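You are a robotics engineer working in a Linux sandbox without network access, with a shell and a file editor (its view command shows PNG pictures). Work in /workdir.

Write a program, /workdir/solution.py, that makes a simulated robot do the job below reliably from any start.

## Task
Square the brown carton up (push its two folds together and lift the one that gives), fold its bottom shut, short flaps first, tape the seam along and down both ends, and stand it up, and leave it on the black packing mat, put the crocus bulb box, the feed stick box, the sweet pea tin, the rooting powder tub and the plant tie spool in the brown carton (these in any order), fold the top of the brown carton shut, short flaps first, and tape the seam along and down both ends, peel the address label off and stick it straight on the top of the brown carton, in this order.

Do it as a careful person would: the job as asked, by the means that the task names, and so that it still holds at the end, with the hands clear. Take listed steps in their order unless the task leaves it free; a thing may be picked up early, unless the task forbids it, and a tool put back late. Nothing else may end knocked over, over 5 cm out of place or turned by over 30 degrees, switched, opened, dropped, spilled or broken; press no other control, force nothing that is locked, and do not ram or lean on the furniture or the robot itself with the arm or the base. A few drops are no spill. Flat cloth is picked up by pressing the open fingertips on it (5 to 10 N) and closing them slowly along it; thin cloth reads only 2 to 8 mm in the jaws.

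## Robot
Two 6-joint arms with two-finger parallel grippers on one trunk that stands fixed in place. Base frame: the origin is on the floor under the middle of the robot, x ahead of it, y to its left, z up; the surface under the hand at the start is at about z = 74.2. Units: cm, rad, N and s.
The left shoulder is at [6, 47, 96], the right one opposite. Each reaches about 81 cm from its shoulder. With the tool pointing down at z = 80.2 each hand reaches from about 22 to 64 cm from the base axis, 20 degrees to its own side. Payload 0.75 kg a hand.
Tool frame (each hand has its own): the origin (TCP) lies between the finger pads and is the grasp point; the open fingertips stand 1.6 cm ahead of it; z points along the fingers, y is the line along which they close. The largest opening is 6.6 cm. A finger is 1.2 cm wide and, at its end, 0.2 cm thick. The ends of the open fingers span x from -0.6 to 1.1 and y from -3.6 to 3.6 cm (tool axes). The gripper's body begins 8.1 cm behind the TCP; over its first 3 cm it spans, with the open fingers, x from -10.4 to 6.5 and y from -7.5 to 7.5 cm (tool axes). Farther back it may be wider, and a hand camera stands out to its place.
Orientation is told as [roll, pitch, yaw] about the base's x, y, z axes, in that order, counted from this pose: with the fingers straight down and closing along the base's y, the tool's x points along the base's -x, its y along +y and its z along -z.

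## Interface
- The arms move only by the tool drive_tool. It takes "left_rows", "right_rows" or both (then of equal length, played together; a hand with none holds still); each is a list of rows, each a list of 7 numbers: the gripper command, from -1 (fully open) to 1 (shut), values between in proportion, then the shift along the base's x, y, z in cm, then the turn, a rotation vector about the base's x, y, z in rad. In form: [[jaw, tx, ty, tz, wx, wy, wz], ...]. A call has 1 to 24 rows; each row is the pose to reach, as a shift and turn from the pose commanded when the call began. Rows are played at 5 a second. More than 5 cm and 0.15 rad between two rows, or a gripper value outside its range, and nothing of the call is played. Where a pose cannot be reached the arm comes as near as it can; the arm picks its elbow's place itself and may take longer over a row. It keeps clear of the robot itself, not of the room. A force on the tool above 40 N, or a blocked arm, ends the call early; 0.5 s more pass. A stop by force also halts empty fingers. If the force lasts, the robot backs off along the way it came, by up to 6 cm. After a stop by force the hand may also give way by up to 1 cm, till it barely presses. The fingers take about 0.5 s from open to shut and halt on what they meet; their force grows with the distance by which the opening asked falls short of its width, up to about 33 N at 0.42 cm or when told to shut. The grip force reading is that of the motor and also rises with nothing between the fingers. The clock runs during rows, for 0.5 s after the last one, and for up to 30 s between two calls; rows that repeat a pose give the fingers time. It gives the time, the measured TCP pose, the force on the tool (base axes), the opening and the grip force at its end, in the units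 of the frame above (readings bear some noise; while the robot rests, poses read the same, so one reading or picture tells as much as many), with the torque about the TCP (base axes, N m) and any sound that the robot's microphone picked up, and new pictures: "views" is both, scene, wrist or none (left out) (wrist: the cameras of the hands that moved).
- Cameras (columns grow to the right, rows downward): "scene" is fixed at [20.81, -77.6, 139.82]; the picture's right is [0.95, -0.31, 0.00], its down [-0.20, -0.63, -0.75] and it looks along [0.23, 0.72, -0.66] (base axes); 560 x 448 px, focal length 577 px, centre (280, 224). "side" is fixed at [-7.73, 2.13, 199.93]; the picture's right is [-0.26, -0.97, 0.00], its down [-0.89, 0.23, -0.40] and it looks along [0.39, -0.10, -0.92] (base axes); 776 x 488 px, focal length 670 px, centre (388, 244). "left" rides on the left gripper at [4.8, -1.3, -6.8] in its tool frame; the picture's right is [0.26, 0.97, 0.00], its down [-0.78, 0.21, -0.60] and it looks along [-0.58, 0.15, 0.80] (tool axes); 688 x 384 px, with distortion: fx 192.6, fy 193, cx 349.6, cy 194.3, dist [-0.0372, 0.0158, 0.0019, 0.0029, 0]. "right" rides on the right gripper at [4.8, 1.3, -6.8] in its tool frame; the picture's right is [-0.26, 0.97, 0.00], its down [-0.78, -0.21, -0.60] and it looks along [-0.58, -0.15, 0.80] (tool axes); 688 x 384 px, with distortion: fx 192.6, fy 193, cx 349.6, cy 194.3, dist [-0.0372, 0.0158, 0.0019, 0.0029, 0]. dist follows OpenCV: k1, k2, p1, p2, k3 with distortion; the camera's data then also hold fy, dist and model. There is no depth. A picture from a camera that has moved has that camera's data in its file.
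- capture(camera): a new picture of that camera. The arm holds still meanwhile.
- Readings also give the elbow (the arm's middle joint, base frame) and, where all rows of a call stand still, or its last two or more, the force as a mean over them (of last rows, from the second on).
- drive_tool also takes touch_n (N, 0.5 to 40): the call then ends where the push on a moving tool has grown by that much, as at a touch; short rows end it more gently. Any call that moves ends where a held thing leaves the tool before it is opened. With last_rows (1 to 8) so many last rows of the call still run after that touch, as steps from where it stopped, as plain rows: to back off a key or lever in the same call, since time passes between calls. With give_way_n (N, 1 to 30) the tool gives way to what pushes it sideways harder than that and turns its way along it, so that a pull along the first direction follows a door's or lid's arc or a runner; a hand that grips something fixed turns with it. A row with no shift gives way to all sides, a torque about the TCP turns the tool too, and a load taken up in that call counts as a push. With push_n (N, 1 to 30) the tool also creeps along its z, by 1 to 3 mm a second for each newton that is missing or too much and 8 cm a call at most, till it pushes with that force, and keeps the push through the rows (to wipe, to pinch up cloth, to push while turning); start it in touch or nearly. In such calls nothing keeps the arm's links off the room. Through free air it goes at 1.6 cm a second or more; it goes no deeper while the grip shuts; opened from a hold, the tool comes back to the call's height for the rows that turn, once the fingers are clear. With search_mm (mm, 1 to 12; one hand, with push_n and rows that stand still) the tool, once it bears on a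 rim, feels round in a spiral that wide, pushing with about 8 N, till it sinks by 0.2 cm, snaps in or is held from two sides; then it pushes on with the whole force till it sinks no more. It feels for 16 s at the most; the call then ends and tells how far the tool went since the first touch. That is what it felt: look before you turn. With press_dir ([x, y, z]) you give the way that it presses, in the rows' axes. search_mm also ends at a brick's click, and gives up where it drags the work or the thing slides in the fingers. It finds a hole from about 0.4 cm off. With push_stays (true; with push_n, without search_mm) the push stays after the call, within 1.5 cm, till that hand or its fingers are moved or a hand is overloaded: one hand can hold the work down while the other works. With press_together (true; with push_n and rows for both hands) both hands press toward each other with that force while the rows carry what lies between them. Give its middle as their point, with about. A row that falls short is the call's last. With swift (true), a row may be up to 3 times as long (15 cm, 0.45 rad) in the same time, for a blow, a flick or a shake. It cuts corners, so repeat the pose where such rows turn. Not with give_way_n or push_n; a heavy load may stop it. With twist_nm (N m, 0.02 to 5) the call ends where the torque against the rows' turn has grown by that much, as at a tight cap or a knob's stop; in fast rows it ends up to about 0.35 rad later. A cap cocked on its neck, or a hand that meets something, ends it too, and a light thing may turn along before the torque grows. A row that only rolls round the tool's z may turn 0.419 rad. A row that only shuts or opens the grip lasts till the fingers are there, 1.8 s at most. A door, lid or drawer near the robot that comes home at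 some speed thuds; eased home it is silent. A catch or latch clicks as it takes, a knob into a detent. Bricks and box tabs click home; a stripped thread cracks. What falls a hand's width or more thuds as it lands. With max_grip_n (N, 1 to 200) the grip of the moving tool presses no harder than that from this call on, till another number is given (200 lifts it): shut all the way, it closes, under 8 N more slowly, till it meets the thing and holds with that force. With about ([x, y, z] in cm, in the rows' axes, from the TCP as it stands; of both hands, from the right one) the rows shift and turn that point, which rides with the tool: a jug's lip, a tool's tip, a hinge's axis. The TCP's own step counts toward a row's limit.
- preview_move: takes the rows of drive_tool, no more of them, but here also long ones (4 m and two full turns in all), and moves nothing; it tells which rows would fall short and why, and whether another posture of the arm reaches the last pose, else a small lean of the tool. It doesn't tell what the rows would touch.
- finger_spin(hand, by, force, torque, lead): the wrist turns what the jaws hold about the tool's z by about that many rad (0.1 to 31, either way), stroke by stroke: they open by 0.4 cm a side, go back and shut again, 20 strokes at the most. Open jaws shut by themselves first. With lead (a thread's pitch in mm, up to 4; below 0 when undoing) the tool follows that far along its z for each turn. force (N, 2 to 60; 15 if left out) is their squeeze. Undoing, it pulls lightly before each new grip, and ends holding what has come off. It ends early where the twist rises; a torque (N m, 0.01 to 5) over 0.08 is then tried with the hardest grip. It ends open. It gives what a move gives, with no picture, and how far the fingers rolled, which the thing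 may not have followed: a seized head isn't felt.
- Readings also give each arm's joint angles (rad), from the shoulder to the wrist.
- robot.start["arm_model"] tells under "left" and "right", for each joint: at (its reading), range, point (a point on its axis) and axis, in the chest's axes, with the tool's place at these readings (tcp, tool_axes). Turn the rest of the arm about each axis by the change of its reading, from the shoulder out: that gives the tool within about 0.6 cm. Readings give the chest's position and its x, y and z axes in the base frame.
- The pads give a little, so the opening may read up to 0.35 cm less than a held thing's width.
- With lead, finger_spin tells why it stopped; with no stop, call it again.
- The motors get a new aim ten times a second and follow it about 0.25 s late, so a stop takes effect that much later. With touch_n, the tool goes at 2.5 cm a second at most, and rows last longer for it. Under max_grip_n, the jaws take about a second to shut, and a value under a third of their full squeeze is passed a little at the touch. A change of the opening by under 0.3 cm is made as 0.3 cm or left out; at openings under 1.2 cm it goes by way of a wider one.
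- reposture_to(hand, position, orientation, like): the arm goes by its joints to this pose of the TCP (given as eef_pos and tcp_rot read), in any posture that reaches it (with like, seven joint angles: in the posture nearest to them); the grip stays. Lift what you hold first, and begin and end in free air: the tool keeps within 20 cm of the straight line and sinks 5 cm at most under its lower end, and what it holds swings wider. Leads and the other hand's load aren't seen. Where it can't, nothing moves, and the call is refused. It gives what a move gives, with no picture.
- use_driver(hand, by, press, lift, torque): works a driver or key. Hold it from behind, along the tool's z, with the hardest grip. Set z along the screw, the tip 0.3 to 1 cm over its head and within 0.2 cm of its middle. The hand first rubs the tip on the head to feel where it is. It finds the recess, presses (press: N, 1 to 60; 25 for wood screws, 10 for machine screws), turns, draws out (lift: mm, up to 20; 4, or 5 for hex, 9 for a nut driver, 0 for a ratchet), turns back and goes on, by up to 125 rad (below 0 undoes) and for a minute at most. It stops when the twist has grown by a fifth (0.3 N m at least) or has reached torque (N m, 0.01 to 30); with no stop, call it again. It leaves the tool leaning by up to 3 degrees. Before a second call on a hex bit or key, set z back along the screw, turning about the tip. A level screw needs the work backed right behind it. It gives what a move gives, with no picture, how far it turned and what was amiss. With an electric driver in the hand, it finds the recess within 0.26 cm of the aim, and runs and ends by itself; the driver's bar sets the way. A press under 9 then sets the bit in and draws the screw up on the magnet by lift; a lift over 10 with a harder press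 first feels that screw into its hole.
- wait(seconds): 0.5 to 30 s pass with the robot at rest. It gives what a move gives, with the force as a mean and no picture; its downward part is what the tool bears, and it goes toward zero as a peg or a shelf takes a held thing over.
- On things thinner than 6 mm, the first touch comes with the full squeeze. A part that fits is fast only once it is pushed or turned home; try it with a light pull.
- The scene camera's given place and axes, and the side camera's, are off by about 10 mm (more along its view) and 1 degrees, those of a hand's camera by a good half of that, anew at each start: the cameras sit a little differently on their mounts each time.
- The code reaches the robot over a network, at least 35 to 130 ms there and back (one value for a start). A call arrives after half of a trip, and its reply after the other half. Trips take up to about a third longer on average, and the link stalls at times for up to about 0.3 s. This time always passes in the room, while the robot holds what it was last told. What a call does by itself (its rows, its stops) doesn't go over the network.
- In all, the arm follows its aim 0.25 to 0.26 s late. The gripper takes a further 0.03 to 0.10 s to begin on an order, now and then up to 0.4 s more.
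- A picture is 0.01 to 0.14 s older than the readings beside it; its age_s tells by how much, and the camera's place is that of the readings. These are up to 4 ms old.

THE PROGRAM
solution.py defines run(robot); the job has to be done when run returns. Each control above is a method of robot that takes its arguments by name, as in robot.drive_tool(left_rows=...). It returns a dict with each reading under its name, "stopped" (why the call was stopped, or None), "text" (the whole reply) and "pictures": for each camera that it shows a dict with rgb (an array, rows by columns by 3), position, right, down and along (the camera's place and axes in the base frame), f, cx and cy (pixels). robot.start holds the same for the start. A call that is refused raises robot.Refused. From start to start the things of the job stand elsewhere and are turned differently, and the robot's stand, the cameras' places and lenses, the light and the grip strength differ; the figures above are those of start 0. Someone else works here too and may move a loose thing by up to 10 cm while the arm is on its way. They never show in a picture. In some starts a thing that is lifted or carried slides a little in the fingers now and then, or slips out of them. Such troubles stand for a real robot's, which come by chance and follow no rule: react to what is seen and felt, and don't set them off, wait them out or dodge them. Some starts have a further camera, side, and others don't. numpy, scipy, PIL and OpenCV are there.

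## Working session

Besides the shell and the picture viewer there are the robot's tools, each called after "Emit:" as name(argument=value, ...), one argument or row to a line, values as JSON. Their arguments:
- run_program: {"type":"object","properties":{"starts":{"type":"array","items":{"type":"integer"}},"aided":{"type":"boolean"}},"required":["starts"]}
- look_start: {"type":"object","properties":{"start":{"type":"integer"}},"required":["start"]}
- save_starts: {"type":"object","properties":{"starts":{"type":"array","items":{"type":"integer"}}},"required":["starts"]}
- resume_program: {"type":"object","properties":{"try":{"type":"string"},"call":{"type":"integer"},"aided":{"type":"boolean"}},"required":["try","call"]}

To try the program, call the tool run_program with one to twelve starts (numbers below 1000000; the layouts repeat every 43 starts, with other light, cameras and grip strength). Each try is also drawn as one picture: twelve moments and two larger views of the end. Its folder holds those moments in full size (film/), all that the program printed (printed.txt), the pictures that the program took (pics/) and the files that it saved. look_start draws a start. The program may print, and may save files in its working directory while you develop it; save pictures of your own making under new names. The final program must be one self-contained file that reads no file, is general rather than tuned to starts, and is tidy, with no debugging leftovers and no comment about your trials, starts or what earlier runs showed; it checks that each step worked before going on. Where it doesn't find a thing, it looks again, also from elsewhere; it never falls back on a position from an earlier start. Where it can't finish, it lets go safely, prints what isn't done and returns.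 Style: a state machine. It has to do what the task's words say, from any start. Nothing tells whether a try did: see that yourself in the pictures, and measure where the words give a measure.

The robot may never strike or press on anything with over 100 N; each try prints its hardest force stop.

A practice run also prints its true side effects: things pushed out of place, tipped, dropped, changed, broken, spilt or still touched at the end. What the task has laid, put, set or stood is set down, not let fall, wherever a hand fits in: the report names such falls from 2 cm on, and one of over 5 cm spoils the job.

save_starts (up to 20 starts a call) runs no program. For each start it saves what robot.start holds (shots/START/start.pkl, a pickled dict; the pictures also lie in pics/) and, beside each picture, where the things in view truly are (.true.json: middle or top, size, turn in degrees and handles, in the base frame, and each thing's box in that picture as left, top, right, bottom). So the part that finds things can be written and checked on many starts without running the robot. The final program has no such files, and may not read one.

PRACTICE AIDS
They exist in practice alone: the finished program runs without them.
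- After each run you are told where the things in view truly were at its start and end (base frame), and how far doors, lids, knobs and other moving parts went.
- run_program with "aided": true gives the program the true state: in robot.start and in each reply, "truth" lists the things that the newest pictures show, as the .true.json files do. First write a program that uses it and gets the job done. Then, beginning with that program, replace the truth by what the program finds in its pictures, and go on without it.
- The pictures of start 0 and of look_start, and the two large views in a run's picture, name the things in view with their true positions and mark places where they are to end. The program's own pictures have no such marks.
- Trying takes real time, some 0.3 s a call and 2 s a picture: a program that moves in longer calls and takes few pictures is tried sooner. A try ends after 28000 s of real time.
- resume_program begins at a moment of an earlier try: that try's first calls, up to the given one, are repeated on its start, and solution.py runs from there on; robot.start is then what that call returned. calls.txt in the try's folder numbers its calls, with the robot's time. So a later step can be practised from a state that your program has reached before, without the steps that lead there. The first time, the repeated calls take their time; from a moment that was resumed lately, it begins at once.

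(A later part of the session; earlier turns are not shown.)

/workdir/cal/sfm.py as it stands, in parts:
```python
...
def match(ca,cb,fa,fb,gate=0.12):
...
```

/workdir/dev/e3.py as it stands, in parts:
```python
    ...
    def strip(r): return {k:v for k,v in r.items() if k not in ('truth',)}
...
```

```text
truly, at the start (base frame, cm): brown carton middle [38.5, -4.5, 74.4], turned -90.0 degrees; black packing mat top [38.5, -12.0, 74.2], turned 90.0 degrees; crocus bulb box middle [30.5, 13.2, 76.1], turned -5.0 degrees; brown carton inside top [34.0, -4.5, 82.0], turned -90.0 degrees; feed stick box middle [45.8, 27.0, 75.2], turned -102.0 degrees; sweet pea tin middle [32.6, 25.3, 75.1], turned -45.0 degrees; rooting powder tub middle [57.2, 12.5, 76.0], turned 71.0 degrees; plant tie spool middle [56.3, -8.6, 76.0], turned -112.0 degrees; address label middle [61.5, -22.0, 81.5], turned -90.0 degrees; brown carton left wall middle [38.5, -1.0, 75.0], turned to 2.0 degrees (shut 90.0, open 0.0); brown carton back bottom flap middle [29.6, -19.5, 75.3], turned to 0.0 degrees (shut 90.0, open 0.0); brown carton back wall middle [38.5, -19.5, 75.3], turned to 178.0 degrees (shut 90.0, open 0.0); brown carton left top flap middle [47.0, -1.0, 75.0], turned to 0.0 degrees (shut 90.0, open 0.0); brown carton left bottom flap middle [30.0, -1.0, 75.0], turned to 0.0 degrees (shut 90.0, open 0.0); brown carton right bottom flap middle [30.0, -23.0, 74.6], turned to -0.0 degrees (shut 90.0, open 0.0); hanging planter middle [57.0, 36.0, 121.1], turned 90.0 degrees
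truly, at the end (base frame, cm): brown carton middle [40.7, -8.4, 79.4], turned -164.0 degrees; black packing mat top [38.5, -12.0, 74.2], turned 90.0 degrees; address label middle [38.1, -1.4, 84.7], turned -73.0 degrees; brown carton right top flap middle [31.1, -3.0, 83.8], turned to 94.4 degrees (shut 90.0, open 0.0); brown carton right wall middle [27.5, -4.2, 79.4], turned to 87.4 degrees (shut 90.0, open 0.0); brown carton front top flap middle [39.6, -4.8, 84.5], turned to 90.3 degrees (shut 90.0, open 0.0); brown carton back top flap middle [36.9, 2.5, 84.5], turned to 90.4 degrees (shut 90.0, open 0.0); brown carton back wall middle [35.9, 6.2, 79.4], turned to 92.6 degrees (shut 90.0, open 0.0); brown carton left top flap middle [45.4, 0.7, 83.9], turned to 93.7 degrees (shut 90.0, open 0.0); hanging planter middle [57.0, 36.0, 121.1], turned 90.0 degrees; brown carton left wall middle [49.0, 1.9, 79.4], turned to 87.4 degrees (shut 90.0, open 0.0); red tape gun middle [42.7, -41.1, 76.9], turned 6.0 degrees; leaflet middle [72.9, 7.0, 87.3], turned -90.0 degrees
truly, parts that move: brown carton left wall turns from 90 (shut) to 0 (open) degrees: 2 at the start, 2 to 135 on the way, 87.4 at the end; brown carton back bottom flap turns from 90 (shut) to 0 (open) degrees: 0 at the start, -1.3 to 90.5 on the way, 90 at the end; brown carton back wall turns from 90 (shut) to 0 (open) degrees: 178 at the start, 45 to 178 on the way, 92.6 at the end; brown carton left top flap turns from 90 (shut) to 0 (open) degrees: 0 at the start, -0.2 to 157.7 on the way, 93.7 at the end; brown carton left bottom flap turns from 90 (shut) to 0 (open) degrees: 0 at the start, 0 to 158.7 on the way, 89.7 at the end; brown carton right bottom flap turns from 90 (shut) to 0 (open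) degrees: -0 at the start, -0 to 159.9 on the way, 89.7 at the end; brown carton right wall turns from 90 (shut) to 0 (open) degrees: 2 at the start, 2 to 135 on the way, 87.4 at the end; brown carton back top flap turns from 90 (shut) to 0 (open) degrees: 0 at the start, -70 to 90.4 on the way, 90.4 at the end
16:03:59 seal: the tape gun sits askew in the hand
 end #726 t1270 real 1188

start 73: the program ran to its end; ended at 1257 s after 735 calls; force stops 0; side effects: none; picture: runs/198_start73/film.png
truly, at the start (base frame, cm): brown carton middle [36.6, 0.6, 74.4], turned -88.0 degrees; black packing mat top [43.5, -7.0, 74.2], turned 90.0 degrees; crocus bulb box middle [33.6, 22.5, 76.0], turned 69.0 degrees; brown carton inside top [32.1, 0.5, 82.0], turned -88.0 degrees; feed stick box middle [43.9, 35.5, 75.2], turned -156.0 degrees; sweet pea tin middle [59.5, 16.6, 75.2], turned -67.0 degrees; rooting powder tub middle [48.0, 18.3, 76.0], turned -33.0 degrees; plant tie spool middle [60.7, -6.9, 76.1], turned 139.0 degrees; address label middle [69.5, -22.5, 81.5], turned -81.0 degrees; brown carton back bottom flap middle [28.3, -14.7, 75.3], turned to 0.0 degrees (shut 90.0, open 0.0); brown carton front bottom flap middle [27.7, 0.3, 74.4], turned to 0.0 degrees (shut 90.0, open 0.0); brown carton left bottom flap middle [28.0, 3.8, 75.0], turned to 0.0 degrees (shut 90.0, open 0.0); brown carton back wall middle [37.2, -14.3, 75.3], turned to 178.0 degrees (shut 90.0, open 0.0); brown carton left wall middle [36.4, 4.2, 75.0], turned to 2.0 degrees (shut 90.0, open 0.0); brown carton back top flap middle [46.1, -14.0, 75.3], turned to 0.0 degrees (shut 90.0, open 0.0); brown carton front top flap middle [45.5, 1.0, 74.4],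 turned to 0.0 degrees (shut 90.0, open 0.0)
truly, at the end (base frame, cm): brown carton middle [33.5, -15.8, 79.4], turned 128.0 degrees; rooting powder tub middle [37.0, -12.5, 80.9], turned -145.0 degrees; address label middle [69.5, -22.5, 81.5], turned -81.0 degrees; hanging planter middle [62.0, 41.0, 121.1], turned 90.0 degrees; red tape gun middle [46.0, -35.9, 76.9], turned 23.0 degrees; brown carton front top flap middle [35.9, -13.9, 86.8], turned to 53.3 degrees (shut 90.0, open 0.0); cream windowsill pot middle [46.0, -74.0, 79.0], turned -75.0 degrees; brown carton left top flap middle [43.8, -16.7, 84.0], turned to 91.5 degrees (shut 90.0, open 0.0); brown carton left wall middle [46.3, -19.6, 79.4], turned to 87.5 degrees (shut 90.0, open 0.0); tube plug middle [54.6, 64.4, 74.7], turned -90.0 degrees
truly, parts that move: brown carton back bottom flap turns from 90 (shut) to 0 (open) degrees: 0 at the start, -2.2 to 90.5 on the way, 90 at the end; brown carton front bottom flap turns from 90 (shut) to 0 (open) degrees: 0 at the start, 0 to 90.5 on the way, 90 at the end; brown carton left bottom flap turns from 90 (shut) to 0 (open) degrees: 0 at the start, 0 to 159.7 on the way, 89.7 at the end; brown carton back wall turns from 90 (shut) to 0 (open) degrees: 178 at the start, 45 to 178 on the way, 92.5 at the end; brown carton left wall turns from 90 (shut) to 0 (open) degrees: 2 at the start, 2 to 135 on the way, 87.5 at the end; brown carton back top flap turns from 90 (shut) to 0 (open) degrees: 0 at the start, -72.5 to 90.4 on the way, 53.3 at the end; brown carton front top flap turns from 90 (shut) to 0 (open) degrees: 0 at the start, -70.4 to 90.4 on the way, 53.3 at the end; brown carton left top flap turns from 90 (shut) to 0 (open) degrees: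 0 at the start, -0.6 to 159.2 on the way, 91.5 at the end
16:03:59 seal: a long flap has sprung up
 seal: a long flap has sprung up
 seal: a long flap has sprung up
 seal: a long flap has sprung up
 seal: a long flap has sprung up
 seal: a long flap has sprung up
 seal: a long flap has sprung up
 seal: a long flap has sprung up
 Traceback Failed it did not work in 8 tries [('step', 2182)]
 end #735 t1257 real 1184

start 74: the program ran to its end; ended at 1235 s after 726 calls; force stops 0; side effects: none; picture: runs/198_start74/film.png
truly, at the start (base frame, cm): brown carton middle [43.5, 0.5, 74.4], turned -90.0 degrees; black packing mat top [43.5, -7.0, 74.2], turned 90.0 degrees; crocus bulb box middle [33.9, 31.4, 76.0], turned 103.0 degrees; brown carton inside top [39.0, 0.5, 82.0], turned -90.0 degrees; feed stick box middle [61.5, 7.4, 75.3], turned 82.0 degrees; sweet pea tin middle [53.8, 21.5, 75.1], turned -87.0 degrees; rooting powder tub middle [60.6, -4.6, 76.1], turned -166.0 degrees; plant tie spool middle [62.4, 21.8, 76.0], turned -41.0 degrees; address label middle [66.5, -17.0, 81.5], turned -90.0 degrees; hanging planter middle [62.0, 41.0, 121.1], turned 90.0 degrees; brown carton back bottom flap middle [34.6, -14.5, 75.3], turned to 0.0 degrees (shut 90.0, open 0.0); brown carton back wall middle [43.5, -14.5, 75.3], turned to 178.0 degrees (shut 90.0, open 0.0); brown carton front bottom flap middle [34.6, 0.5, 74.4], turned to 0.0 degrees (shut 90.0, open 0.0); brown carton left bottom flap middle [35.0, 4.0, 75.0], turned to 0.0 degrees (shut 90.0, open 0.0); brown carton back top flap middle [52.4, -14.5, 75.3], turned to 0.0 degrees (shut 90.0, open 0.0); brown carton left wall middle [43.5, 4.0, 75.0], turned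 to 2.0 degrees (shut 90.0, open 0.0)
truly, at the end (base frame, cm): brown carton middle [45.6, -3.0, 79.4], turned -165.0 degrees; black packing mat top [43.5, -7.0, 74.2], turned 90.0 degrees; address label middle [43.5, 4.2, 84.7], turned -75.0 degrees; brown carton right top flap middle [36.2, 2.6, 83.9], turned to 92.9 degrees (shut 90.0, open 0.0); brown carton right wall middle [32.5, 1.4, 79.4], turned to 87.4 degrees (shut 90.0, open 0.0); brown carton front top flap middle [44.6, 0.7, 84.5], turned to 90.3 degrees (shut 90.0, open 0.0); brown carton back top flap middle [42.0, 8.0, 84.5], turned to 90.3 degrees (shut 90.0, open 0.0); brown carton back wall middle [41.0, 11.7, 79.4], turned to 92.6 degrees (shut 90.0, open 0.0); brown carton left top flap middle [50.5, 6.1, 83.8], turned to 94.7 degrees (shut 90.0, open 0.0); brown carton left wall middle [54.1, 7.3, 79.4], turned to 87.4 degrees (shut 90.0, open 0.0); hanging planter middle [62.0, 41.0, 121.1], turned 90.0 degrees; red tape gun middle [48.0, -35.6, 76.9], turned 3.0 degrees
truly, parts that move: brown carton back bottom flap turns from 90 (shut) to 0 (open) degrees: 0 at the start, -1.6 to 90.5 on the way, 90 at the end; brown carton back wall turns from 90 (shut) to 0 (open) degrees: 178 at the start, 45.8 to 178 on the way, 92.6 at the end; brown carton front bottom flap turns from 90 (shut) to 0 (open) degrees: 0 at the start, -0.1 to 90.4 on the way, 90.1 at the end; brown carton left bottom flap turns from 90 (shut) to 0 (open) degrees: 0 at the start, 0 to 158 on the way, 89.7 at the end; brown carton back top flap turns from 90 (shut) to 0 (open) degrees: 0 at the start, -70 to 90.4 on the way, 90.3 at the end; brown carton left wall turns from 90 (shut) to 0 (open) degrees: 2 at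 the start, 2 to 134.2 on the way, 87.4 at the end; brown carton left top flap turns from 90 (shut) to 0 (open) degrees: 0 at the start, -0.6 to 159.3 on the way, 94.7 at the end; brown carton right bottom flap turns from 90 (shut) to 0 (open) degrees: -0 at the start, -0 to 160.2 on the way, 89.7 at the end
16:03:28 pack: the feed stick box has moved
 pack: the feed stick box has moved
 end #726 t1234 real 1193
```

```bash
cd /workdir && cat > tools/ends.py <<'EOF'
import sys,glob,cv2,numpy as np,os
rows=[]
for d in sorted(glob.glob('runs/%s_*'%sys.argv[1])):
    ims=[cv2.imread(d+'/ends_%s.png'%k) if os.path.exists(d+'/ends_%s.png'%k) else None for k in ('bottom','top')]
    if ims[0] is None: continue
    im=np.hstack([cv2.resize(x,(340,170),interpolation=cv2.INTER_AREA) if x is not None else np.zeros((170,340,3),np.uint8) for x in ims]); cv2.putText(im,d.split('start')[1],(3,16),0,.6,(0,0,255),2); rows.append(im)
if len(rows)%2: rows.append(0*rows[0])
cv2.imwrite('tmp/a.png',np.vstack([np.hstack(rows[i:i+2]) for i in range(0,len(rows),2)]))
EOF
python3 tools/ends.py 198; grep -v "see \|heard\|lags" runs/198_start70/log.txt | cut -c1-200 | head -50; grep "see " runs/198_start70/log.txt | cut -c1-150
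```

```text
== #0 t0 r0 survey
== #28 t27 r223 make_room
#35 astride (0, 0, 0) l [-0.1  0.   0. ] w6.60 rel[-0.  0. -0.] z76.0 yaw-67 tilt0
#37 lifted l [ 0.1  0.1 -0.1] w5.32 rel[-0.2 -0.   0. ] z80.9 yaw-67 tilt0
#42 set l [ 0.  -0.   0.2] w5.32 rel[-0.2  0.  -0. ] z76.3 yaw-29 tilt0
#45 left l [ 0.2 -0.1  0.3] w6.52 rel[-0.4  0.1 -5.3] z76.0 yaw-29 tilt0
== #45 t78 r244 make_room
  #47 MOVED plant tie spool by [2.2 5.1 0.  5.  0. ] in pick_up>hover_over>travel
make_room: the plant tie spool has moved
#63 astride (30, -20, 0) r [ 0.  -0.  -0.3] w6.60 rel[-0.1 -0.1  0.3] z76.0 yaw176 tilt0
#65 lifted r [-0.1  0.2 -0.7] w4.09 rel[-0.1 -0.   0.3] z80.6 yaw176 tilt0
#70 set r [-0.2 -0.1 -0. ] w4.09 rel[-0.2  0.   0.2] z77.6 yaw-154 tilt0
#73 left r [-0.1 -0.  -0.3] w6.59 rel[-0.3  0.3 -4.9] z77.1 yaw-154 tilt2
== #73 t119 r269 make_room
#78 astride (210, -20, 0) l [-0.2 -0.1  0. ] w6.52 rel[ 0.1  0.  -0.2] z77.1 yaw-154 tilt2
#80 lifted l [ 0.2  0.1 -0.8] w4.18 rel[-0.2 -0.1 -0.1] z81.4 yaw-153 tilt1
#85 set l [-0.  -0.   0.1] w4.18 rel[-0.1 -0.1 -0.1] z76.1 yaw-125 tilt2
#88 left l [-0.1 -0.1 -0.3] w6.58 rel[ 0.1 -0.  -4.7] z76.0 yaw-126 tilt0
== #88 t143 r283 make_room
#96 astride (0, -10, 0) l [ 0.1 -0.1  0. ] w6.58 rel[-0.2  0.1 -0. ] z76.0 yaw-126 tilt0
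#98 lifted l [-0.   0.3 -0.8] w4.12 rel[-0.3  0.   0.1] z80.3 yaw-125 tilt1
#101 set l [-0.1 -0.  -0. ] w4.12 rel[-0.2  0.   0. ] z76.1 yaw-109 tilt0
#104 left l [0.1 0.1 0. ] w6.60 rel[-0.3 -0.1 -5. ] z76.0 yaw-109 tilt0
== #104 t167 r309 make_room
make_room: no hand gets at the plant tie spool
  #110 MOVED hanging planter by [10.7  1.7  3.2 30.  28. ] in free_hands>draw_back
make_room: no hand gets at the plant tie spool
make_room: no hand gets at the plant tie spool
make_room: no hand gets at the plant tie spool
make_room: no hand gets at the plant tie spool
make_room: no hand gets at the plant tie spool
make_room: no hand gets at the plant tie spool
make_room: no hand gets at the plant tie spool
Traceback Failed it did not work in 8 tries [('step', 2182)]
end #176 t232 real 349
#31 see crocus bulb box [ 36.   15.6 -66.9] q2.4 moved 0.1 ([35.9, 15.7, 76.0], -67.0, 0)
#48 see plant tie spool [64.4  0.8  0. ] q2.1 moved 5.4 ([64.3, 0.9, 76.0], 131.0, 0)
#60 see rooting powder tub [ 61.9 -13.2   0. ] q1.7 moved 0.1 ([61.8, -13.3, 76.0], 176.0, 0)
#76 see rooting powder tub [37.4 -9.7 90. ] q1.8 moved 0.6 ([37.4, -9.8, 77.1], -154.0, 2)
#91 see rooting powder tub [ 58.6  14.3 -31.7] q1.7 moved 0.1 ([58.6, 14.3, 76.0], -126.0, 0)
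```

View /workdir/tmp/a.png

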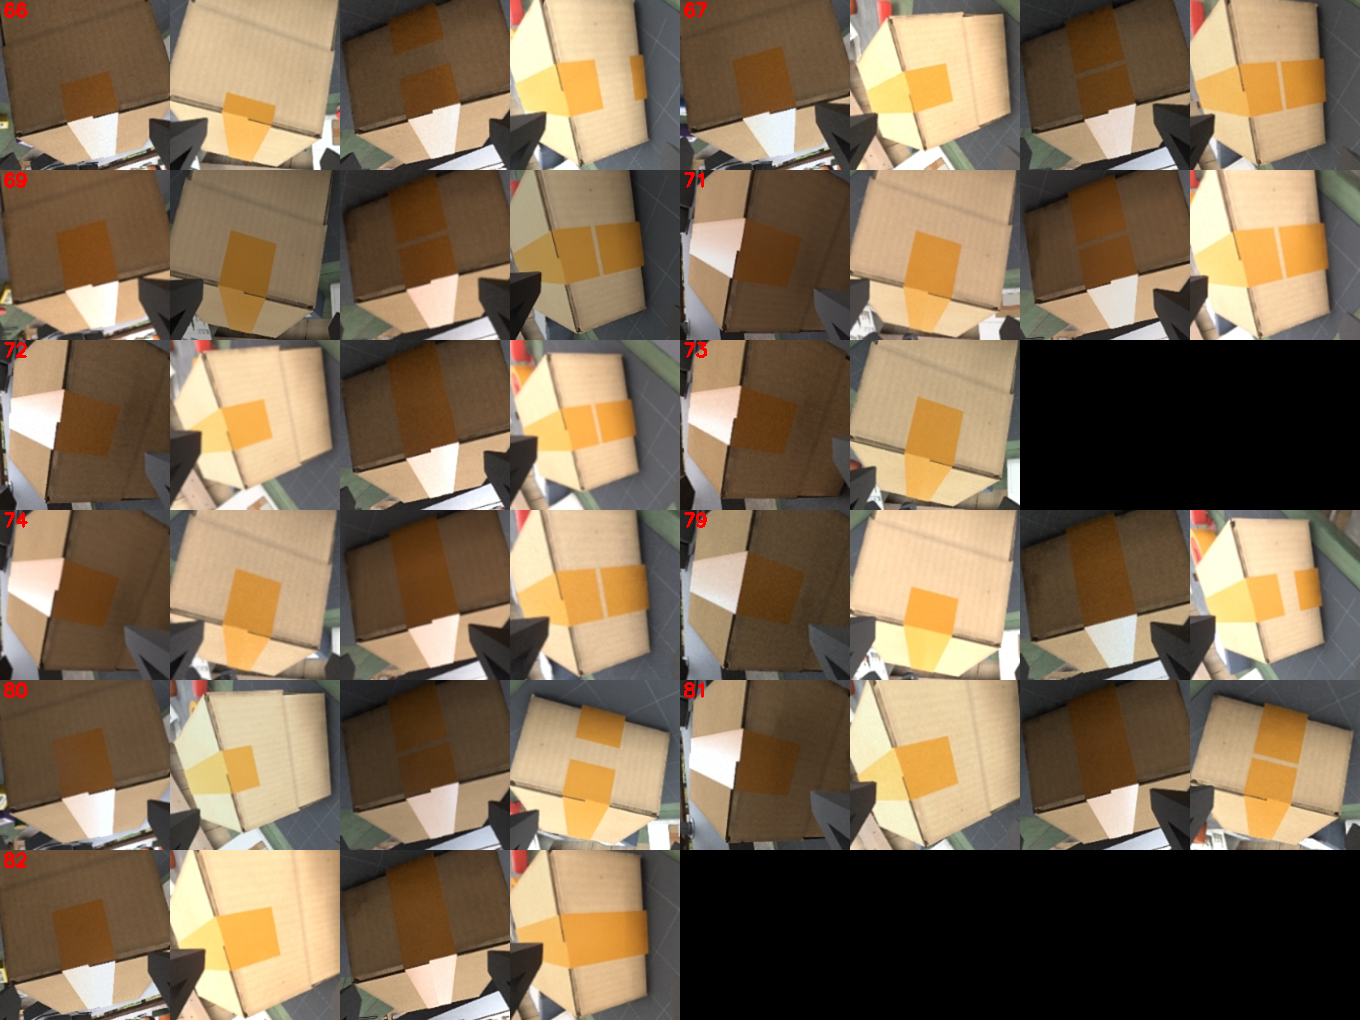

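```bash
cd /workdir && cat > tmp/g5.py <<'EOF'
import re,sys,glob
for d in sorted(glob.glob('runs/%s_*'%sys.argv[1])):
    for l in open(d+'/log.txt'):
        l=l.strip()
        if m:=re.match(r'#(\d+) inhand h\[(.*?)\] c.*lean (\S+) w(\S+) roll',l): print('\n'+d[-2:],m[1],'(x%s z%s %s w%s)'%(*m[2].split()[::2],m[3],m[4][:3]),end=' ')
        elif m:=re.match(r'#(\d+) inhand - roll',l): print('\n'+d[-2:],m[1],end=' ')
        elif m:=re.match(r'#\d+ looked (\S+) (\S+) (h\[(.*?)\] c.*lean (\S+) w(\S+))?',l): print('<%s %s|%s>'%(m[1],m[2],'x%s z%s %s'%(*m[4].split()[::2],m[5]) if m[3] else ''),end=' ')
        elif m:=re.match(r'#(\d+) inhand h\[(.*?)\] c.*lean (\S+) w(\S+)',l): print('(x%s z%s %s)'%(*m[2].split()[::2],m[3]),end=' ')
        elif m:=re.match(r'#\d+ heard (.*)',l): print(m[1].replace('rip','r').replace('snap','S').replace(', ',''),end=' ')
        elif m:=re.match(r'#lags (\S+)',l): print('L%.1f'%float(m[1]),end=' ')
        elif l.startswith('seal:'): print('|',l[5:],end='')
EOF
python3 tmp/g5.py 198; echo; grep -n "set r\|left r\|MOVED" runs/198_start73/log.txt | tail -12 | cut -c1-160
```

```text
66 156 (x-5.1 z-1.1 -0.4 w2.1) <0.5 z-0.9|x-5. z-1. -0.5> L11.8 r r <-0.3 z-0.9|x-5. z-0.9 -1.3> rr rrrr (x-5. z-0.7 -1.8) L12.2 r S 
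66 545 (x-4.6 z-1.3 -3.0 w2.0) <-2.2 z-1.4|x-4.6 z-1.4 -3.0> L12.1 r r <-2.9 z-1.5|x-4.5 z-1.4 -2.6> r r rrrr r (x-4.5 z-1. -4.5) L13.4 r S 
67 140 (x-4.5 z-1.8 0.4 w2.3) <1.9 z-2.1|x-4.4 z-2. 2.3> L12.4 r r <4.0 z-2.3|x-4. z-2.3 4.6> r r r rrr r (x-4.1 z-2.2 2.7) r L13.4 r r S 
67 502 (x-4.4 z-1.8 -1.7 w1.8) <-1.9 z-2.2|x-4.5 z-1.8 -1.4> L12.1 r r <-0.3 z-2.2|x-4.4 z-2. -0.3> r rr rrr r (x-4.3 z-2. -0.8) L13.1 r S 
69 139 (x-4.2 z-1.8 -1.8 w1.8) <-1.6 z-1.9|x-4.3 z-1.8 -1.1> L12.4 r r <-1.7 z-1.9|x-4.3 z-1.8 -1.2> r rr rrr r (x-4. z-1. -4.2) L13.1 r S 
69 520 (x-4.2 z-1.7 -2.5 w1.8) <-2.2 z-1.9|x-4.3 z-1.7 -1.9> L12.4 r r <-1.8 z-2.0|x-4.4 z-1.7 -1.7> r rr rrr r (x-4. z-1. -3.9) L13.7 r S 
71 213 (x-4.4 z-2.1 3.4 w1.9) <4.4 z-1.4|x-4.3 z-2.2 3.2> L12.7 r r <2.9 z-1.6|x-4.2 z-2.2 2.0> r rr rrrr r (x-4.3 z-1.9 -0.7) L13.7 rr S 
71 583 (x-5.1 z-1.1 -1.1 w2.1) <-0.5 z-0.9|x-5.1 z-1.2 -0.6> L12.1 r r <0.7 z-1.0|x-4.9 z-1.3 0.6> rr rrr r (x-5. z-1.1 -0.4) L12.8 r S 
72 192 (x-4.7 z-2.3 0.3 w2.0) <4.2 z-1.7|x-4. z-2.8 3.0> L12.7 r r <2.5 z-1.8|x-3.9 z-2.6 1.6> r rr rrrr r (x-4.5 z-2.2 -3.6) L13.7 rr S 
72 545 (x-4.5 z-2.4 3.4 w1.9) <5.0 z-1.6|x-4.1 z-2.7 4.7> |  the tape gun sits askew in the hand
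72 599 (x-4.6 z-2.7 -0.4 w1.8) <-0.7 z-2.2|x-4.3 z-2.8 0.1> L12.1 r r <-0.1 z-2.3|x-4.1 z-3. 0.6> r rr rrr r (x-4.4 z-2.7 -1.7) L13.4 r S 
73 194 (x-4.3 z-2.3 -3.0 w1.8) <-2.9 z-2.3|x-4.4 z-2.2 -3.1> L12.4 r r <-2.0 z-2.4|x-4.3 z-2.4 -1.8> r rr r rrr r (x-4.3 z-2.1 -4.2) L13.1 r r S |  a long flap has sprung up|  a long flap has sprung up|  a long flap has sprung up|  a long flap has sprung up|  a long flap has sprung up|  a long flap has sprung up|  a long flap has sprung up|  a long flap has sprung up
74 192 (x-4.3 z-1.1 -4.1 w2.0) <-3.2 z-1.5|x-4.6 z-1.1 -4.0> L12.1 r r <-7.3 z-1.7|x-4.6 z-0.9 -6.7> r r rrrr r (x-4.4 z-0.6 -8.7) L12.8 rr S 
74 604 (x-4.1 z-1.9 -1.8 w1.8) <-2.0 z-2.1|x-4.4 z-2. -1.0> L12.4 r r <-1.3 z-2.2|x-4.2 z-1.9 -0.8> r rr rrr r (x-4.1 z-1.6 -3.4) L13.4 r S 
79 225 (x-4.2 z-2.7 2.6 w1.7) <2.8 z-2.8|x-4.3 z-2.7 3.2> L12.4 r r <0.9 z-2.8|x-4.3 z-2.7 1.4> r rr rrrr r (x-4. z-2.7 1.0) L13.4 r S 
79 584 (x-4.6 z-1.2 -2.7 w2.0) <-1.6 z-1.7|x-4.7 z-1.3 -2.6> L12.4 r r r <-1.6 z-1.8|x-4.7 z-1.3 -2.3> r rrrr r (x-4.5 z-1.3 -2.3) L13.1 r S 
80 172 (x-4.4 z-1.9 -2.2 w1.8) <-2.2 z-2.2|x-4.4 z-2. -2.0> L12.4 r r <-2.0 z-2.2|x-4.4 z-2. -2.2> r rr rrrr r (x-4.4 z-2.1 -3.0) L13.4 r S 
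80 528 (x-4.4 z-1.9 -1.9 w1.8) <-3.0 z-2.1|x-4.4 z-1.9 -2.5> L11.8 r r <-2.2 z-2.2|x-4.3 z-2. -2.4> r rr rrr r (x-4.4 z-2. -3.2) L12.8 r S 
81 179 (x-4.6 z-1.6 -3.2 w2.1) <-2.2 z-1.2|x-4.5 z-1.6 -3.0> L12.4 r r <-2.1 z-1.3|x-4.3 z-1.7 -2.0> Sr rr rrrr r (x-4.7 z-1.2 -4.1) L13.4 r S |  the tape is not cut in one piece
81 271 (x-4.4 z-2.4 -1.8 w1.8) <-2.0 z-1.9|x-4.3 z-2.2 -2.3> L12.1 r r <-0.4 z-1.9|x-4.1 z-2.4 -1.1> r rr rrr r (x-4.6 z-1.8 -4.5) L13.4 r S 
81 624 (x-4.3 z-2.8 0.3 w1.8) <0.2 z-2.1|x-4.2 z-2.8 0.7> L12.1 r r <-0.9 z-2.2|x-4.1 z-2.7 -0.2> r rr rrrr r (x-4.6 z-2.2 -3.2) L13.4 r S 
82 196 (x-4.7 z-1.6 -1.8 w2.1) <-0.9 z-1.1|x-4.4 z-1.6 -1.5> L12.7 r r <2.0 z-1.1|x-4.2 z-1.8 0.8> r rr rrr r (x-4.6 z-1.3 -1.6) L13.4 r S 
82 588 (x-4.4 z-3.1 1.3 w1.8) <1.4 z-2.2|x-4.3 z-3.1 0.9> L12.7 r r <2.8 z-2.3|x-4.1 z-3.1 2.3> r rr rrrr r (x-4.3 z-2.8 1.2) r L13.7 r r S 
30:  #161 MOVED brown carton by [-1.2  0.5  0.   1.   0. ] in fold_short_flaps>fold_short_flap
71:#331 set r [0. 0. 0.] w4.37 rel[-0.3 -0.5  0.8] z77.3 yaw-48 tilt16 sn[0.1 2.9]
72:#334 left r [-0.1  0.  -0.9] w6.55 rel[ -0.   -0.4 -19.2] z76.1 yaw-47 tilt0 sn[0.2 3.1]
84:#371 set r [ 0.1 -0.   0.3] w5.36 rel[-0.  -0.2  0.6] z78.5 yaw-48 tilt11 sn[ 0.2 -3.1]
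85:#374 left r [ 0.1 -0.1 -0.4] w6.55 rel[ -0.4  -0.5 -19.7] z76.9 yaw-48 tilt0 sn[ 0.2 -3.7]
97:#411 set r [-0.  -0.1 -0. ] w4.90 rel[-0.5  0.   0.4] z79.1 yaw133 tilt10 sn[-0.4  3.2]
98:#414 left r [-0.  -0.  -0.9] w6.60 rel[ -0.5   0.1 -16.6] z78.4 yaw132 tilt0 sn[-0.4  3.4]
110:#449 set r [ 0.  -0.   0.2] w4.09 rel[-0.2 -0.3  0.1] z81.6 yaw-143 tilt5 sn[ 0.1 -3.2]
111:#452 left r [ 0.  -0.1 -0.3] w6.60 rel[ -0.3  -0.3 -15.8] z80.9 yaw-143 tilt0 sn[ 0.1 -3.2]
123:#490 set r [0.1 0.  0.1] w4.35 rel[-0.3 -0.2  0.1] z82.1 yaw89 tilt5 sn[0.  2.9]
124:#493 left r [-0.   0.  -0.9] w6.55 rel[ -0.2  -0.2 -14.6] z81.5 yaw88 tilt0 sn[0.  2.9]
132:  #527 MOVED brown carton by [-0.6 -0.7 -0.1  3.   0. ] in seal>fold_long_flaps
```

```bash
cd /workdir && sed -n 124,160p runs/198_start73/log.txt | cut -c1-200; ls runs/198_start73/fit5*carton.png | tr '\n' ' '
```

```text
#493 left r [-0.   0.  -0.9] w6.55 rel[ -0.2  -0.2 -14.6] z81.5 yaw88 tilt0 sn[0.  2.9]
== #493 t851 r880 fold_short_flaps
#498 see carton [ 40.7  -9.3 -49.9  -2.4   0.8   5.6 -36.7 -40.3] q1.5 moved 0.0 carton off [ 0.6 -0.4 -0.1]_[ 34.9 -14.9  79.4] y130 t90 btf-37 bw92 ftf-36 ltf0 lw87 rtf0 rw87
  #503 STOP stopped in row 1 (right hand): the held thing left the tool; the commanded pose is now the measured one
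#511 see carton [ 40.7  -9.4 -49.2  -2.5  54.4   4.7 -37.5 -39.7] q1.6 moved 0.2 carton off [ 0.4 -0.3  0.2]_[ 34.9 -15.   79.4] y131 t90 btf-37 bw92 ftf-36 ltf91 lw87 rtf0 rw87
  #516 STOP stopped in row 1 (right hand): the held thing left the tool; the commanded pose is now the measured one
#524 see carton [ 40.4  -9.5 -49.2  -2.4  90.   50.8 -37.2 -40.3] q1.6 moved 0.3 carton off [ 0.5 -0.4  0.2]_[ 34.6 -15.1  79.4] y131 t90 btf-37 bw92 ftf-36 ltf91 lw87 rtf92 rw87
== #524 t908 r927 seal
  #527 MOVED brown carton by [-0.6 -0.7 -0.1  3.   0. ] in seal>fold_long_flaps
#537 see carton [ 39.7 -10.3 -49.8  -3.9  90.   90.   51.1  90. ] q1.7 moved 0.3 carton off [ 0.4 -0.3  0.8]_[ 33.9 -15.8  79.4] y131 t90 btf90 bw92 ftf90 ltf91 lw87 rtf92 rw87
seal: a long flap has sprung up
#551 see carton [ 39.6 -10.2 -49.6  -3.   90.   90.   52.   57.4] q1.7 moved 0.1 carton off [ 0.5 -0.3  0.6]_[ 33.9 -15.8  79.4] y131 t90 btf53 bw92 ftf53 lbf89 ltf91 lw87 rtf92 rw87
#564 see carton [ 39.7 -10.3 -50.1  -4.3  90.   90.   53.5  90. ] q1.7 moved 1.4 carton off [ 0.3 -0.3  1.1]_[ 33.9 -15.8  79.4] y131 t90 btf90 bw92 ftf90 ltf91 lw87 rtf92 rw87
seal: a long flap has sprung up
#578 see carton [ 39.6 -10.2 -49.8  -3.   90.   90.   51.8  56.9] q1.7 moved 0.2 carton off [ 0.6 -0.2 -0.2]_[ 33.9 -15.7  79.4] y130 t90 btf53 bw92 ftf53 lbf89 ltf91 lw87 rtf92 rw87
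#591 see carton [ 39.6 -10.4 -50.5  -4.1  90.   90.   53.6  90. ] q1.7 moved 1.5 carton off [ 0.4 -0.2  0.5]_[ 33.8 -15.8  79.4] y130 t90 btf90 bw92 ftf90 ltf91 lw87 rtf92 rw87
seal: a long flap has sprung up
#605 see carton [ 39.6 -10.3 -50.2  -2.9  90.   90.   51.8  57. ] q1.7 moved 0.1 carton off [ 0.4 -0.3  0.2]_[ 33.7 -15.8  79.4] y130 t90 btf53 bw92 ftf53 lbf89 ltf91 lw87 rtf92 rw87
#618 see carton [ 39.5 -10.5 -51.   -4.   90.   90.   53.3  90. ] q1.8 moved 1.4 carton off [ 0.4 -0.3  0. ]_[ 33.6 -15.9  79.4] y129 t90 btf90 bw92 ftf90 ltf91 lw87 rtf92 rw87
seal: a long flap has sprung up
#632 see carton [ 39.5 -10.4 -50.7  -2.9  90.   90.   51.8  57. ] q1.7 moved 0.1 carton off [ 0.6 -0.4 -0.3]_[ 33.6 -15.9  79.4] y129 t90 bbf90 btf53 bw92 ftf53 lbf89 ltf91 lw87 rtf92 rw87
#645 see carton [ 39.5 -10.6 -51.5  -4.   90.   90.   53.2  90. ] q1.8 moved 1.5 carton off [ 0.3 -0.2  0.5]_[ 33.6 -15.8  79.4] y129 t90 btf90 bw92 ftf90 ltf91 lw87 rtf92 rw87
seal: a long flap has sprung up
#659 see carton [ 39.5 -10.4 -51.2  -2.9  90.   90.   51.7  57. ] q1.7 moved 0.1 carton off [ 0.5 -0.3  0.2]_[ 33.6 -15.8  79.4] y129 t90 btf53 bw92 ftf53 lbf89 ltf91 lw87 rtf92 rw87
#672 see carton [ 39.5 -10.6 -51.8  -4.   90.   90.   53.   90. ] q1.8 moved 1.4 carton off [ 0.3 -0.2  0.8]_[ 33.6 -15.8  79.4] y129 t90 btf90 bw92 ftf90 ltf91 lw87 rtf92 rw87
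seal: a long flap has sprung up
#686 see carton [ 39.5 -10.5 -51.5  -3.   90.   90.   51.7  57.1] q1.6 moved 0.1 carton off [ 0.4 -0.3  0.5]_[ 33.6 -15.8  79.4] y129 t90 btf53 bw92 ftf53 lbf89 ltf91 lw87 rtf92 rw87
#699 see carton [ 39.5 -10.6 -52.1  -4.1  90.   90.   53.1  90. ] q1.8 moved 1.4 carton off [ 0.4 -0.3  0.1]_[ 33.5 -15.9  79.4] y128 t90 btf90 bw92 ftf90 ltf91 lw87 rtf92 rw87
seal: a long flap has sprung up
#713 see carton [ 39.5 -10.5 -51.9  -3.   90.   90.   51.5  57. ] q1.7 moved 0.1 carton off [ 0.5 -0.3 -0.1]_[ 33.5 -15.8  79.4] y128 t90 btf53 bw92 ftf53 lbf89 ltf91 lw87 rtf92 rw87
#726 see carton [ 39.5 -10.6 -52.2  -3.9  90.   90.   52.8  90. ] q1.7 moved 1.4 carton off [ 0.5 -0.3  0.2]_[ 33.5 -15.9  79.4] y128 t90 btf90 bw92 ftf90 ltf91 lw87 rtf92 rw87
seal: a long flap has sprung up
Traceback Failed it did not work in 8 tries [('step', 2182)]
end #735 t1257 real 1184
runs/198_start73/fit511_carton.png runs/198_start73/fit524_carton.png runs/198_start73/fit537_carton.png runs/198_start73/fit551_carton.png runs/198_start73/fit564_carton.png runs/198_start73/fit578_carton.png runs/198_start73/fit591_carton.png 
```

View /workdir/runs/198_start73/fit537_carton.png

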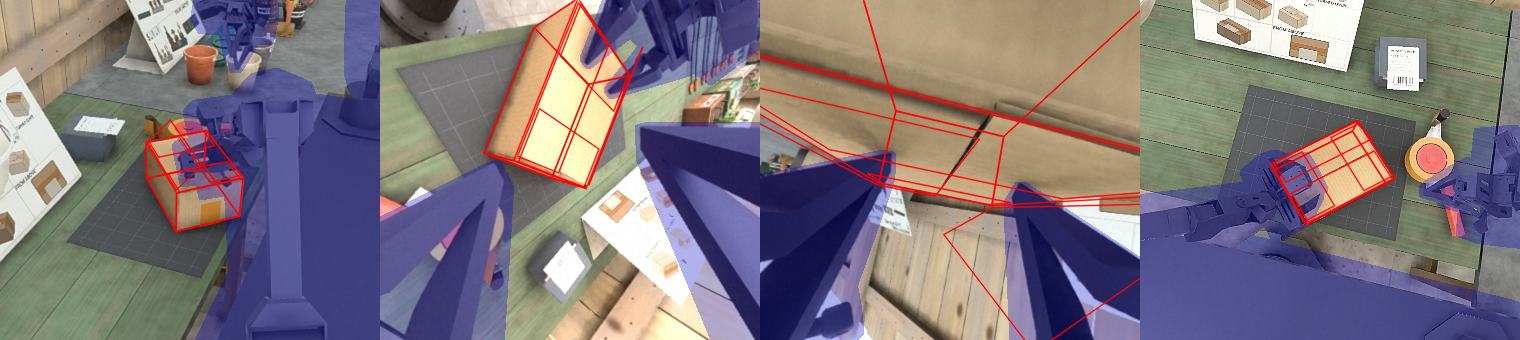

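```bash
cd /workdir && cat src/50_vision.py; grep -h "see carton" runs/198_*/log.txt | awk '{print}' | grep " 90\.  *90\.  *[0-9.]* *90\. *\]" | sed 's/.*see carton//' | awk '{print $8}' | tr '\n' ' '
```

```text
# ---------------------------------------------------------------------------- vision

COLOURS = {
    'table': [(123, 137, 110), (150, 166, 135), (100, 112, 92), (72, 84, 66), (168, 174, 148)],
    'twine': [(78, 117, 69), (50, 76, 40), (94, 145, 85), (130, 195, 115)],
    'dark': [(90, 94, 98), (60, 60, 62), (28, 28, 28), (138, 144, 152), (115, 114, 114), (70, 76, 90)],
    'pale': [(238, 242, 240), (212, 226, 238), (192, 190, 180), (160, 158, 150), (222, 220, 208)],
    'card': [(239, 209, 162), (207, 179, 139), (243, 236, 190), (220, 208, 171), (175, 142, 105),
             (140, 112, 80), (105, 83, 60), (205, 165, 118), (72, 56, 40), (255, 254, 210), (255, 254, 230)],
    'tape': [(205, 146, 65), (229, 168, 88), (164, 112, 50), (238, 187, 108), (120, 80, 34)],
    'yellow': [(130, 115, 48), (179, 159, 62), (235, 222, 105), (235, 234, 152), (210, 195, 85)],
    'red': [(200, 78, 71), (235, 95, 84), (220, 114, 110), (229, 143, 142), (150, 60, 52), (255, 160, 155),
            (255, 190, 185), (255, 212, 208)],
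    'purple': [(143, 116, 185), (162, 126, 214), (99, 78, 133), (74, 56, 100), (197, 176, 226)],
    'blue': [(93, 134, 206), (59, 88, 141), (141, 174, 224), (50, 75, 118)],
}
LEVELS = 48


def colour_table():
    """For each of LEVELS^3 colours, how likely it is each of the named ones."""
    def lab(rgb):
        return cv2.cvtColor(np.float32(rgb)[None] / 255, cv2.COLOR_RGB2Lab)[0] * np.float32([0.5, 1, 1])
    steps = (np.arange(LEVELS) + 0.5) * 256 / LEVELS
    grid = lab(np.stack(np.meshgrid(steps, steps, steps, indexing='ij'), -1).reshape(-1, 3))
    distances = np.array([np.linalg.norm(grid[:, None] - lab(samples), axis=2).min(1) for samples in COLOURS.values()])
    odds = np.exp((distances.min(0) - distances) / 1.5)
    return dict(zip(COLOURS, odds / odds.sum(0)))


LIKELY = colour_table()


def colour_cast(views):
    """Gains that give the table, the greenest large thing in one camera's views, its usual hue."""
    grid = np.stack(np.meshgrid(np.arange(28, 60.0), np.arange(-50, 45.0), [TABLE_Z]), -1).reshape(-1, 3)
    colours = np.vstack([view.sample(cv2.blur(view.rgb, (5, 5)), grid)[0] for view in views]) + 1.0
    colours = colours[(colours[:, 1] > 70) & (colours[:, 1] < 190)]
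    if len(colours) < 50:
        return np.ones(3)
    green = np.log(colours) @ [-0.5, 1, -0.5]
    gains = COLOURS['table'][0] / np.median(colours[green > np.quantile(green, 0.6)], 0)
    return gains / gains[1]


def evidence(view, palette):
    """For each pixel how well it fits the palette {colour: -1 to 1}; colours not named count -1."""
    if view.colours is None:
        rgb = cv2.GaussianBlur(view.rgb, (0, 0), 0.7)
        levels = np.minimum(rgb * np.where(np.maximum(rgb, rgb[..., 1:2]) < 250, view.gains, 1) * (LEVELS / 256), LEVELS - 1)
        view.colours = levels.astype(int) @ [LEVELS ** 2, LEVELS, 1]
    return sum(LIKELY[name] * palette.get(name, -1) for name in COLOURS)[view.colours]


class Silhouettes:
    """Sums one view's evidence over outlines, for many candidate poses at a time, in square cm."""

    def __init__(self, view, palette, on_bench):
        self.view = view
        rays = view.own_rays(np.stack(np.meshgrid(*map(np.arange, view.size[::-1])), -1))
        world = rays @ view.axes.T
        before_wall = world[..., 0] * (view.place[2] - TABLE_Z) < -world[..., 2] * (BACK_WALL - view.place[0])
        weight = rays[..., 2] ** 3 / view.matrix[0, 0] ** 2 * (view.open & before_wall if on_bench else view.inside)
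        self.sums = [np.pad(np.cumsum(image, 1), ((0, 0), (1, 1))) for image in (weight * evidence(view, palette), weight)]

    def __call__(self, faces, rows_wanted, layers=1):
        """faces: candidates x faces x 4 corners x 3. Gives the evidence and, if asked, the area in view."""
        height, width = self.view.size
        corners = self.view.homogeneous(faces)
        top, bottom = 0, height
        if corners[..., 2].min() > 0.5:
            v = corners[..., 1] / corners[..., 2]
            top, bottom = int(np.clip(v.min(), 0, height)), int(np.clip(v.max() + 1, 0, height))
        stride = max(1, (bottom - top) // rows_wanted)
        rows = np.arange(top + stride // 2, bottom, stride)
        lines = np.cross(corners, np.roll(corners, -1, 2))
        lines *= np.sign((lines[:, :, :1] * corners[:, :, 2:3]).sum(-1, keepdims=True))
        a, b, c = np.moveaxis(lines, (3, 2), (0, 1))[:, :, :, None]
        a = np.where(np.abs(a) < 1e-6, 1e-6, a)
        cuts = np.float32(-b / a) * np.float32(rows)[:, None] + np.float32(0.5 - c / a)
        starts = np.where(a > 0, cuts, 0).max(0).clip(0, width)
        ends = np.sort(np.where(a < 0, cuts, width).min(0).clip(starts, width))
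        starts = np.sort(starts)
        starts[..., 1:] = np.maximum(starts[..., 1:], ends[..., :-1])
        limits = np.stack([ends, starts])
        index = limits.astype(int)
        share, index = limits - index, index + rows[:, None] * (width + 2)
        scale = stride * norm(faces.mean((0, 1, 2)) - self.view.place) ** 2
        totals = [(sums.take(index) * (1 - share) + sums.take(index + 1) * share).sum((2, 3)) for sums in self.sums[:layers]]
        return np.array([(total[0] - total[1]) * scale for total in totals])


BACK_WALL = 82.0


def fit(views, palettes, shapes, guess, spread, on_bench=True, rounds=16):
    """Fit a model's outlines to the views by the cross-entropy method.

    shapes(candidates) gives the faces of each part of the model; palettes has the parts' colours.
    Returns the best candidate, by how much each part then stands out (0 to 1), and its area in view.
    """
    parts = [[Silhouettes(view, palette, on_bench) for view in views] for palette in palettes]
    guess, spread, rng = vec(*guess), vec(*spread), np.random.default_rng(0)
    count = 16 + 8 * len(guess)
    weights = np.log(count // 4 + 0.5) - np.log(np.arange(count // 4) + 1)
    weights /= weights.sum()
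    mean, scatter = np.zeros(len(guess)), np.eye(len(guess))
    for turn in range(rounds):
        noise = rng.normal(size=(count * (3 if turn == 0 else 1) // 2, len(guess))) @ np.linalg.cholesky(scatter).T
        tries = mean + np.vstack([noise, -noise])
        scores = sum(judge(faces, 30 + 8 * turn)[0] for judges, faces in zip(parts, shapes(guess + tries * spread))
                     for judge in judges) - 0.15 * (tries ** 2).sum(1)
        steps = tries[np.argsort(-scores)[:len(weights)]] - mean
        mean, scatter = mean + weights @ steps, 0.3 * scatter + 0.7 * (steps.T * weights) @ steps
    best = guess + mean * spread
    contrasts, areas = [], []
    for judges, faces in zip(parts, shapes(best[None])):
        grown = np.concatenate([faces + 1.2 * azimuth(angle) for angle in range(0, 360, 60)], 1)
        inner, outer = (sum(judge(outline, 200, 2)[:, 0] for judge in judges) for outline in (faces, grown))
        contrasts.append((inner[0] / (inner[1] + 1) - (outer[0] - inner[0]) / (outer[1] - inner[1] + 1)) / 2)
        areas.append(inner[1])
    return best, np.array(contrasts), np.array(areas)


def likely_places(views, palettes, heights, size, box, taken, count):
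    """The free places in box (x0, x1, y0, y1) round which, seen from above, most of the colours show."""
    xs, ys = np.arange(box[0], box[1], 0.5), np.arange(box[2], box[3], 0.5)
    score = 0
    for palette, z in zip(palettes, heights):
        grid = np.stack(np.meshgrid(xs, ys, [z], indexing='ij'), -1).reshape(-1, 3)
        total, seen = np.zeros(len(grid)), np.full(len(grid), 0.5)
        for view in views:
            values, visible = view.sample(evidence(view, {max(palette, key=palette.get): 1}), grid)
            total[visible] += values + 1
            seen[visible] += 1
        for solid in taken:
            total[solid.distance(grid * [1, 1, 0] + (TABLE_Z + 0.6) * Z) < 0.5] = 0
        score = score + np.log(cv2.GaussianBlur((total / seen).reshape(len(xs), -1), (0, 0), size / 1.5) + 0.02)
    places = []
    for _ in range(count):
        i, j = np.unravel_index(score.argmax(), score.shape)
        places.append(vec(xs[i], ys[j]))
        score[np.hypot(xs[:, None] - xs[i], ys - ys[j]) < size] = -np.inf
    return places


def block(x, y, z):
    """The six faces of a box with the given ranges."""
    ring = ((0, 0), (0, 1), (1, 1), (1, 0))
    return np.array([[(x[k], y[i], z[j]) for i, j in ring] for k in (0, 1)]
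                    + [[(x[i], y[k], z[j]) for i, j in ring] for k in (0, 1)]
                    + [[(x[i], y[j], z[k]) for i, j in ring] for k in (0, 1)], float)


def drum(radius, z, sides=8):
    """Faces that cover an upright cylinder with the range z."""
    rim = np.array([azimuth(360 * k / sides) for k in range(sides)]) * radius * (1 + 1.6 / sides ** 2)
    half = sides // 2
    return np.array([rim[[k, k + 1, -k - 2, -k - 1]] + height * Z for k in range(half - 1) for height in z]
                    + [rim[[k, k + half, k + half, k]] + np.outer(np.repeat(z, 2), Z) for k in range(half)])


def posed(faces, poses):
    """Faces (one set, or one for each pose) turned and shifted by poses (x, y, yaw, ...)."""
    x, y, yaw = (poses[:, k, None, None] for k in range(3))
    u, v, w = np.moveaxis(faces, -1, 0)
    return np.stack([x + cos(yaw) * u - sin(yaw) * v, y + sin(yaw) * u + cos(yaw) * v, w + 0 * x], -1)


86.7 90. 86.7 90. 90. 88.3 90. 88.9 90. 90. 87.1 90. 87. 90. 90. 80.2 90. 87.7 90. 90. 85.7 90. 86.4 74.8 90. 90. 90.3 90. 51.1 53.5 53.6 53.3 53.2 53. 53.1 52.8 87. 90. 86.7 90. 90. 86.9 90. 74.4 90. 90. 87.7 90. 87.1 90. 90. 84.5 80.4 90. 86.7 90. 90. 76.4 90. 85.8 90. 90. 
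```

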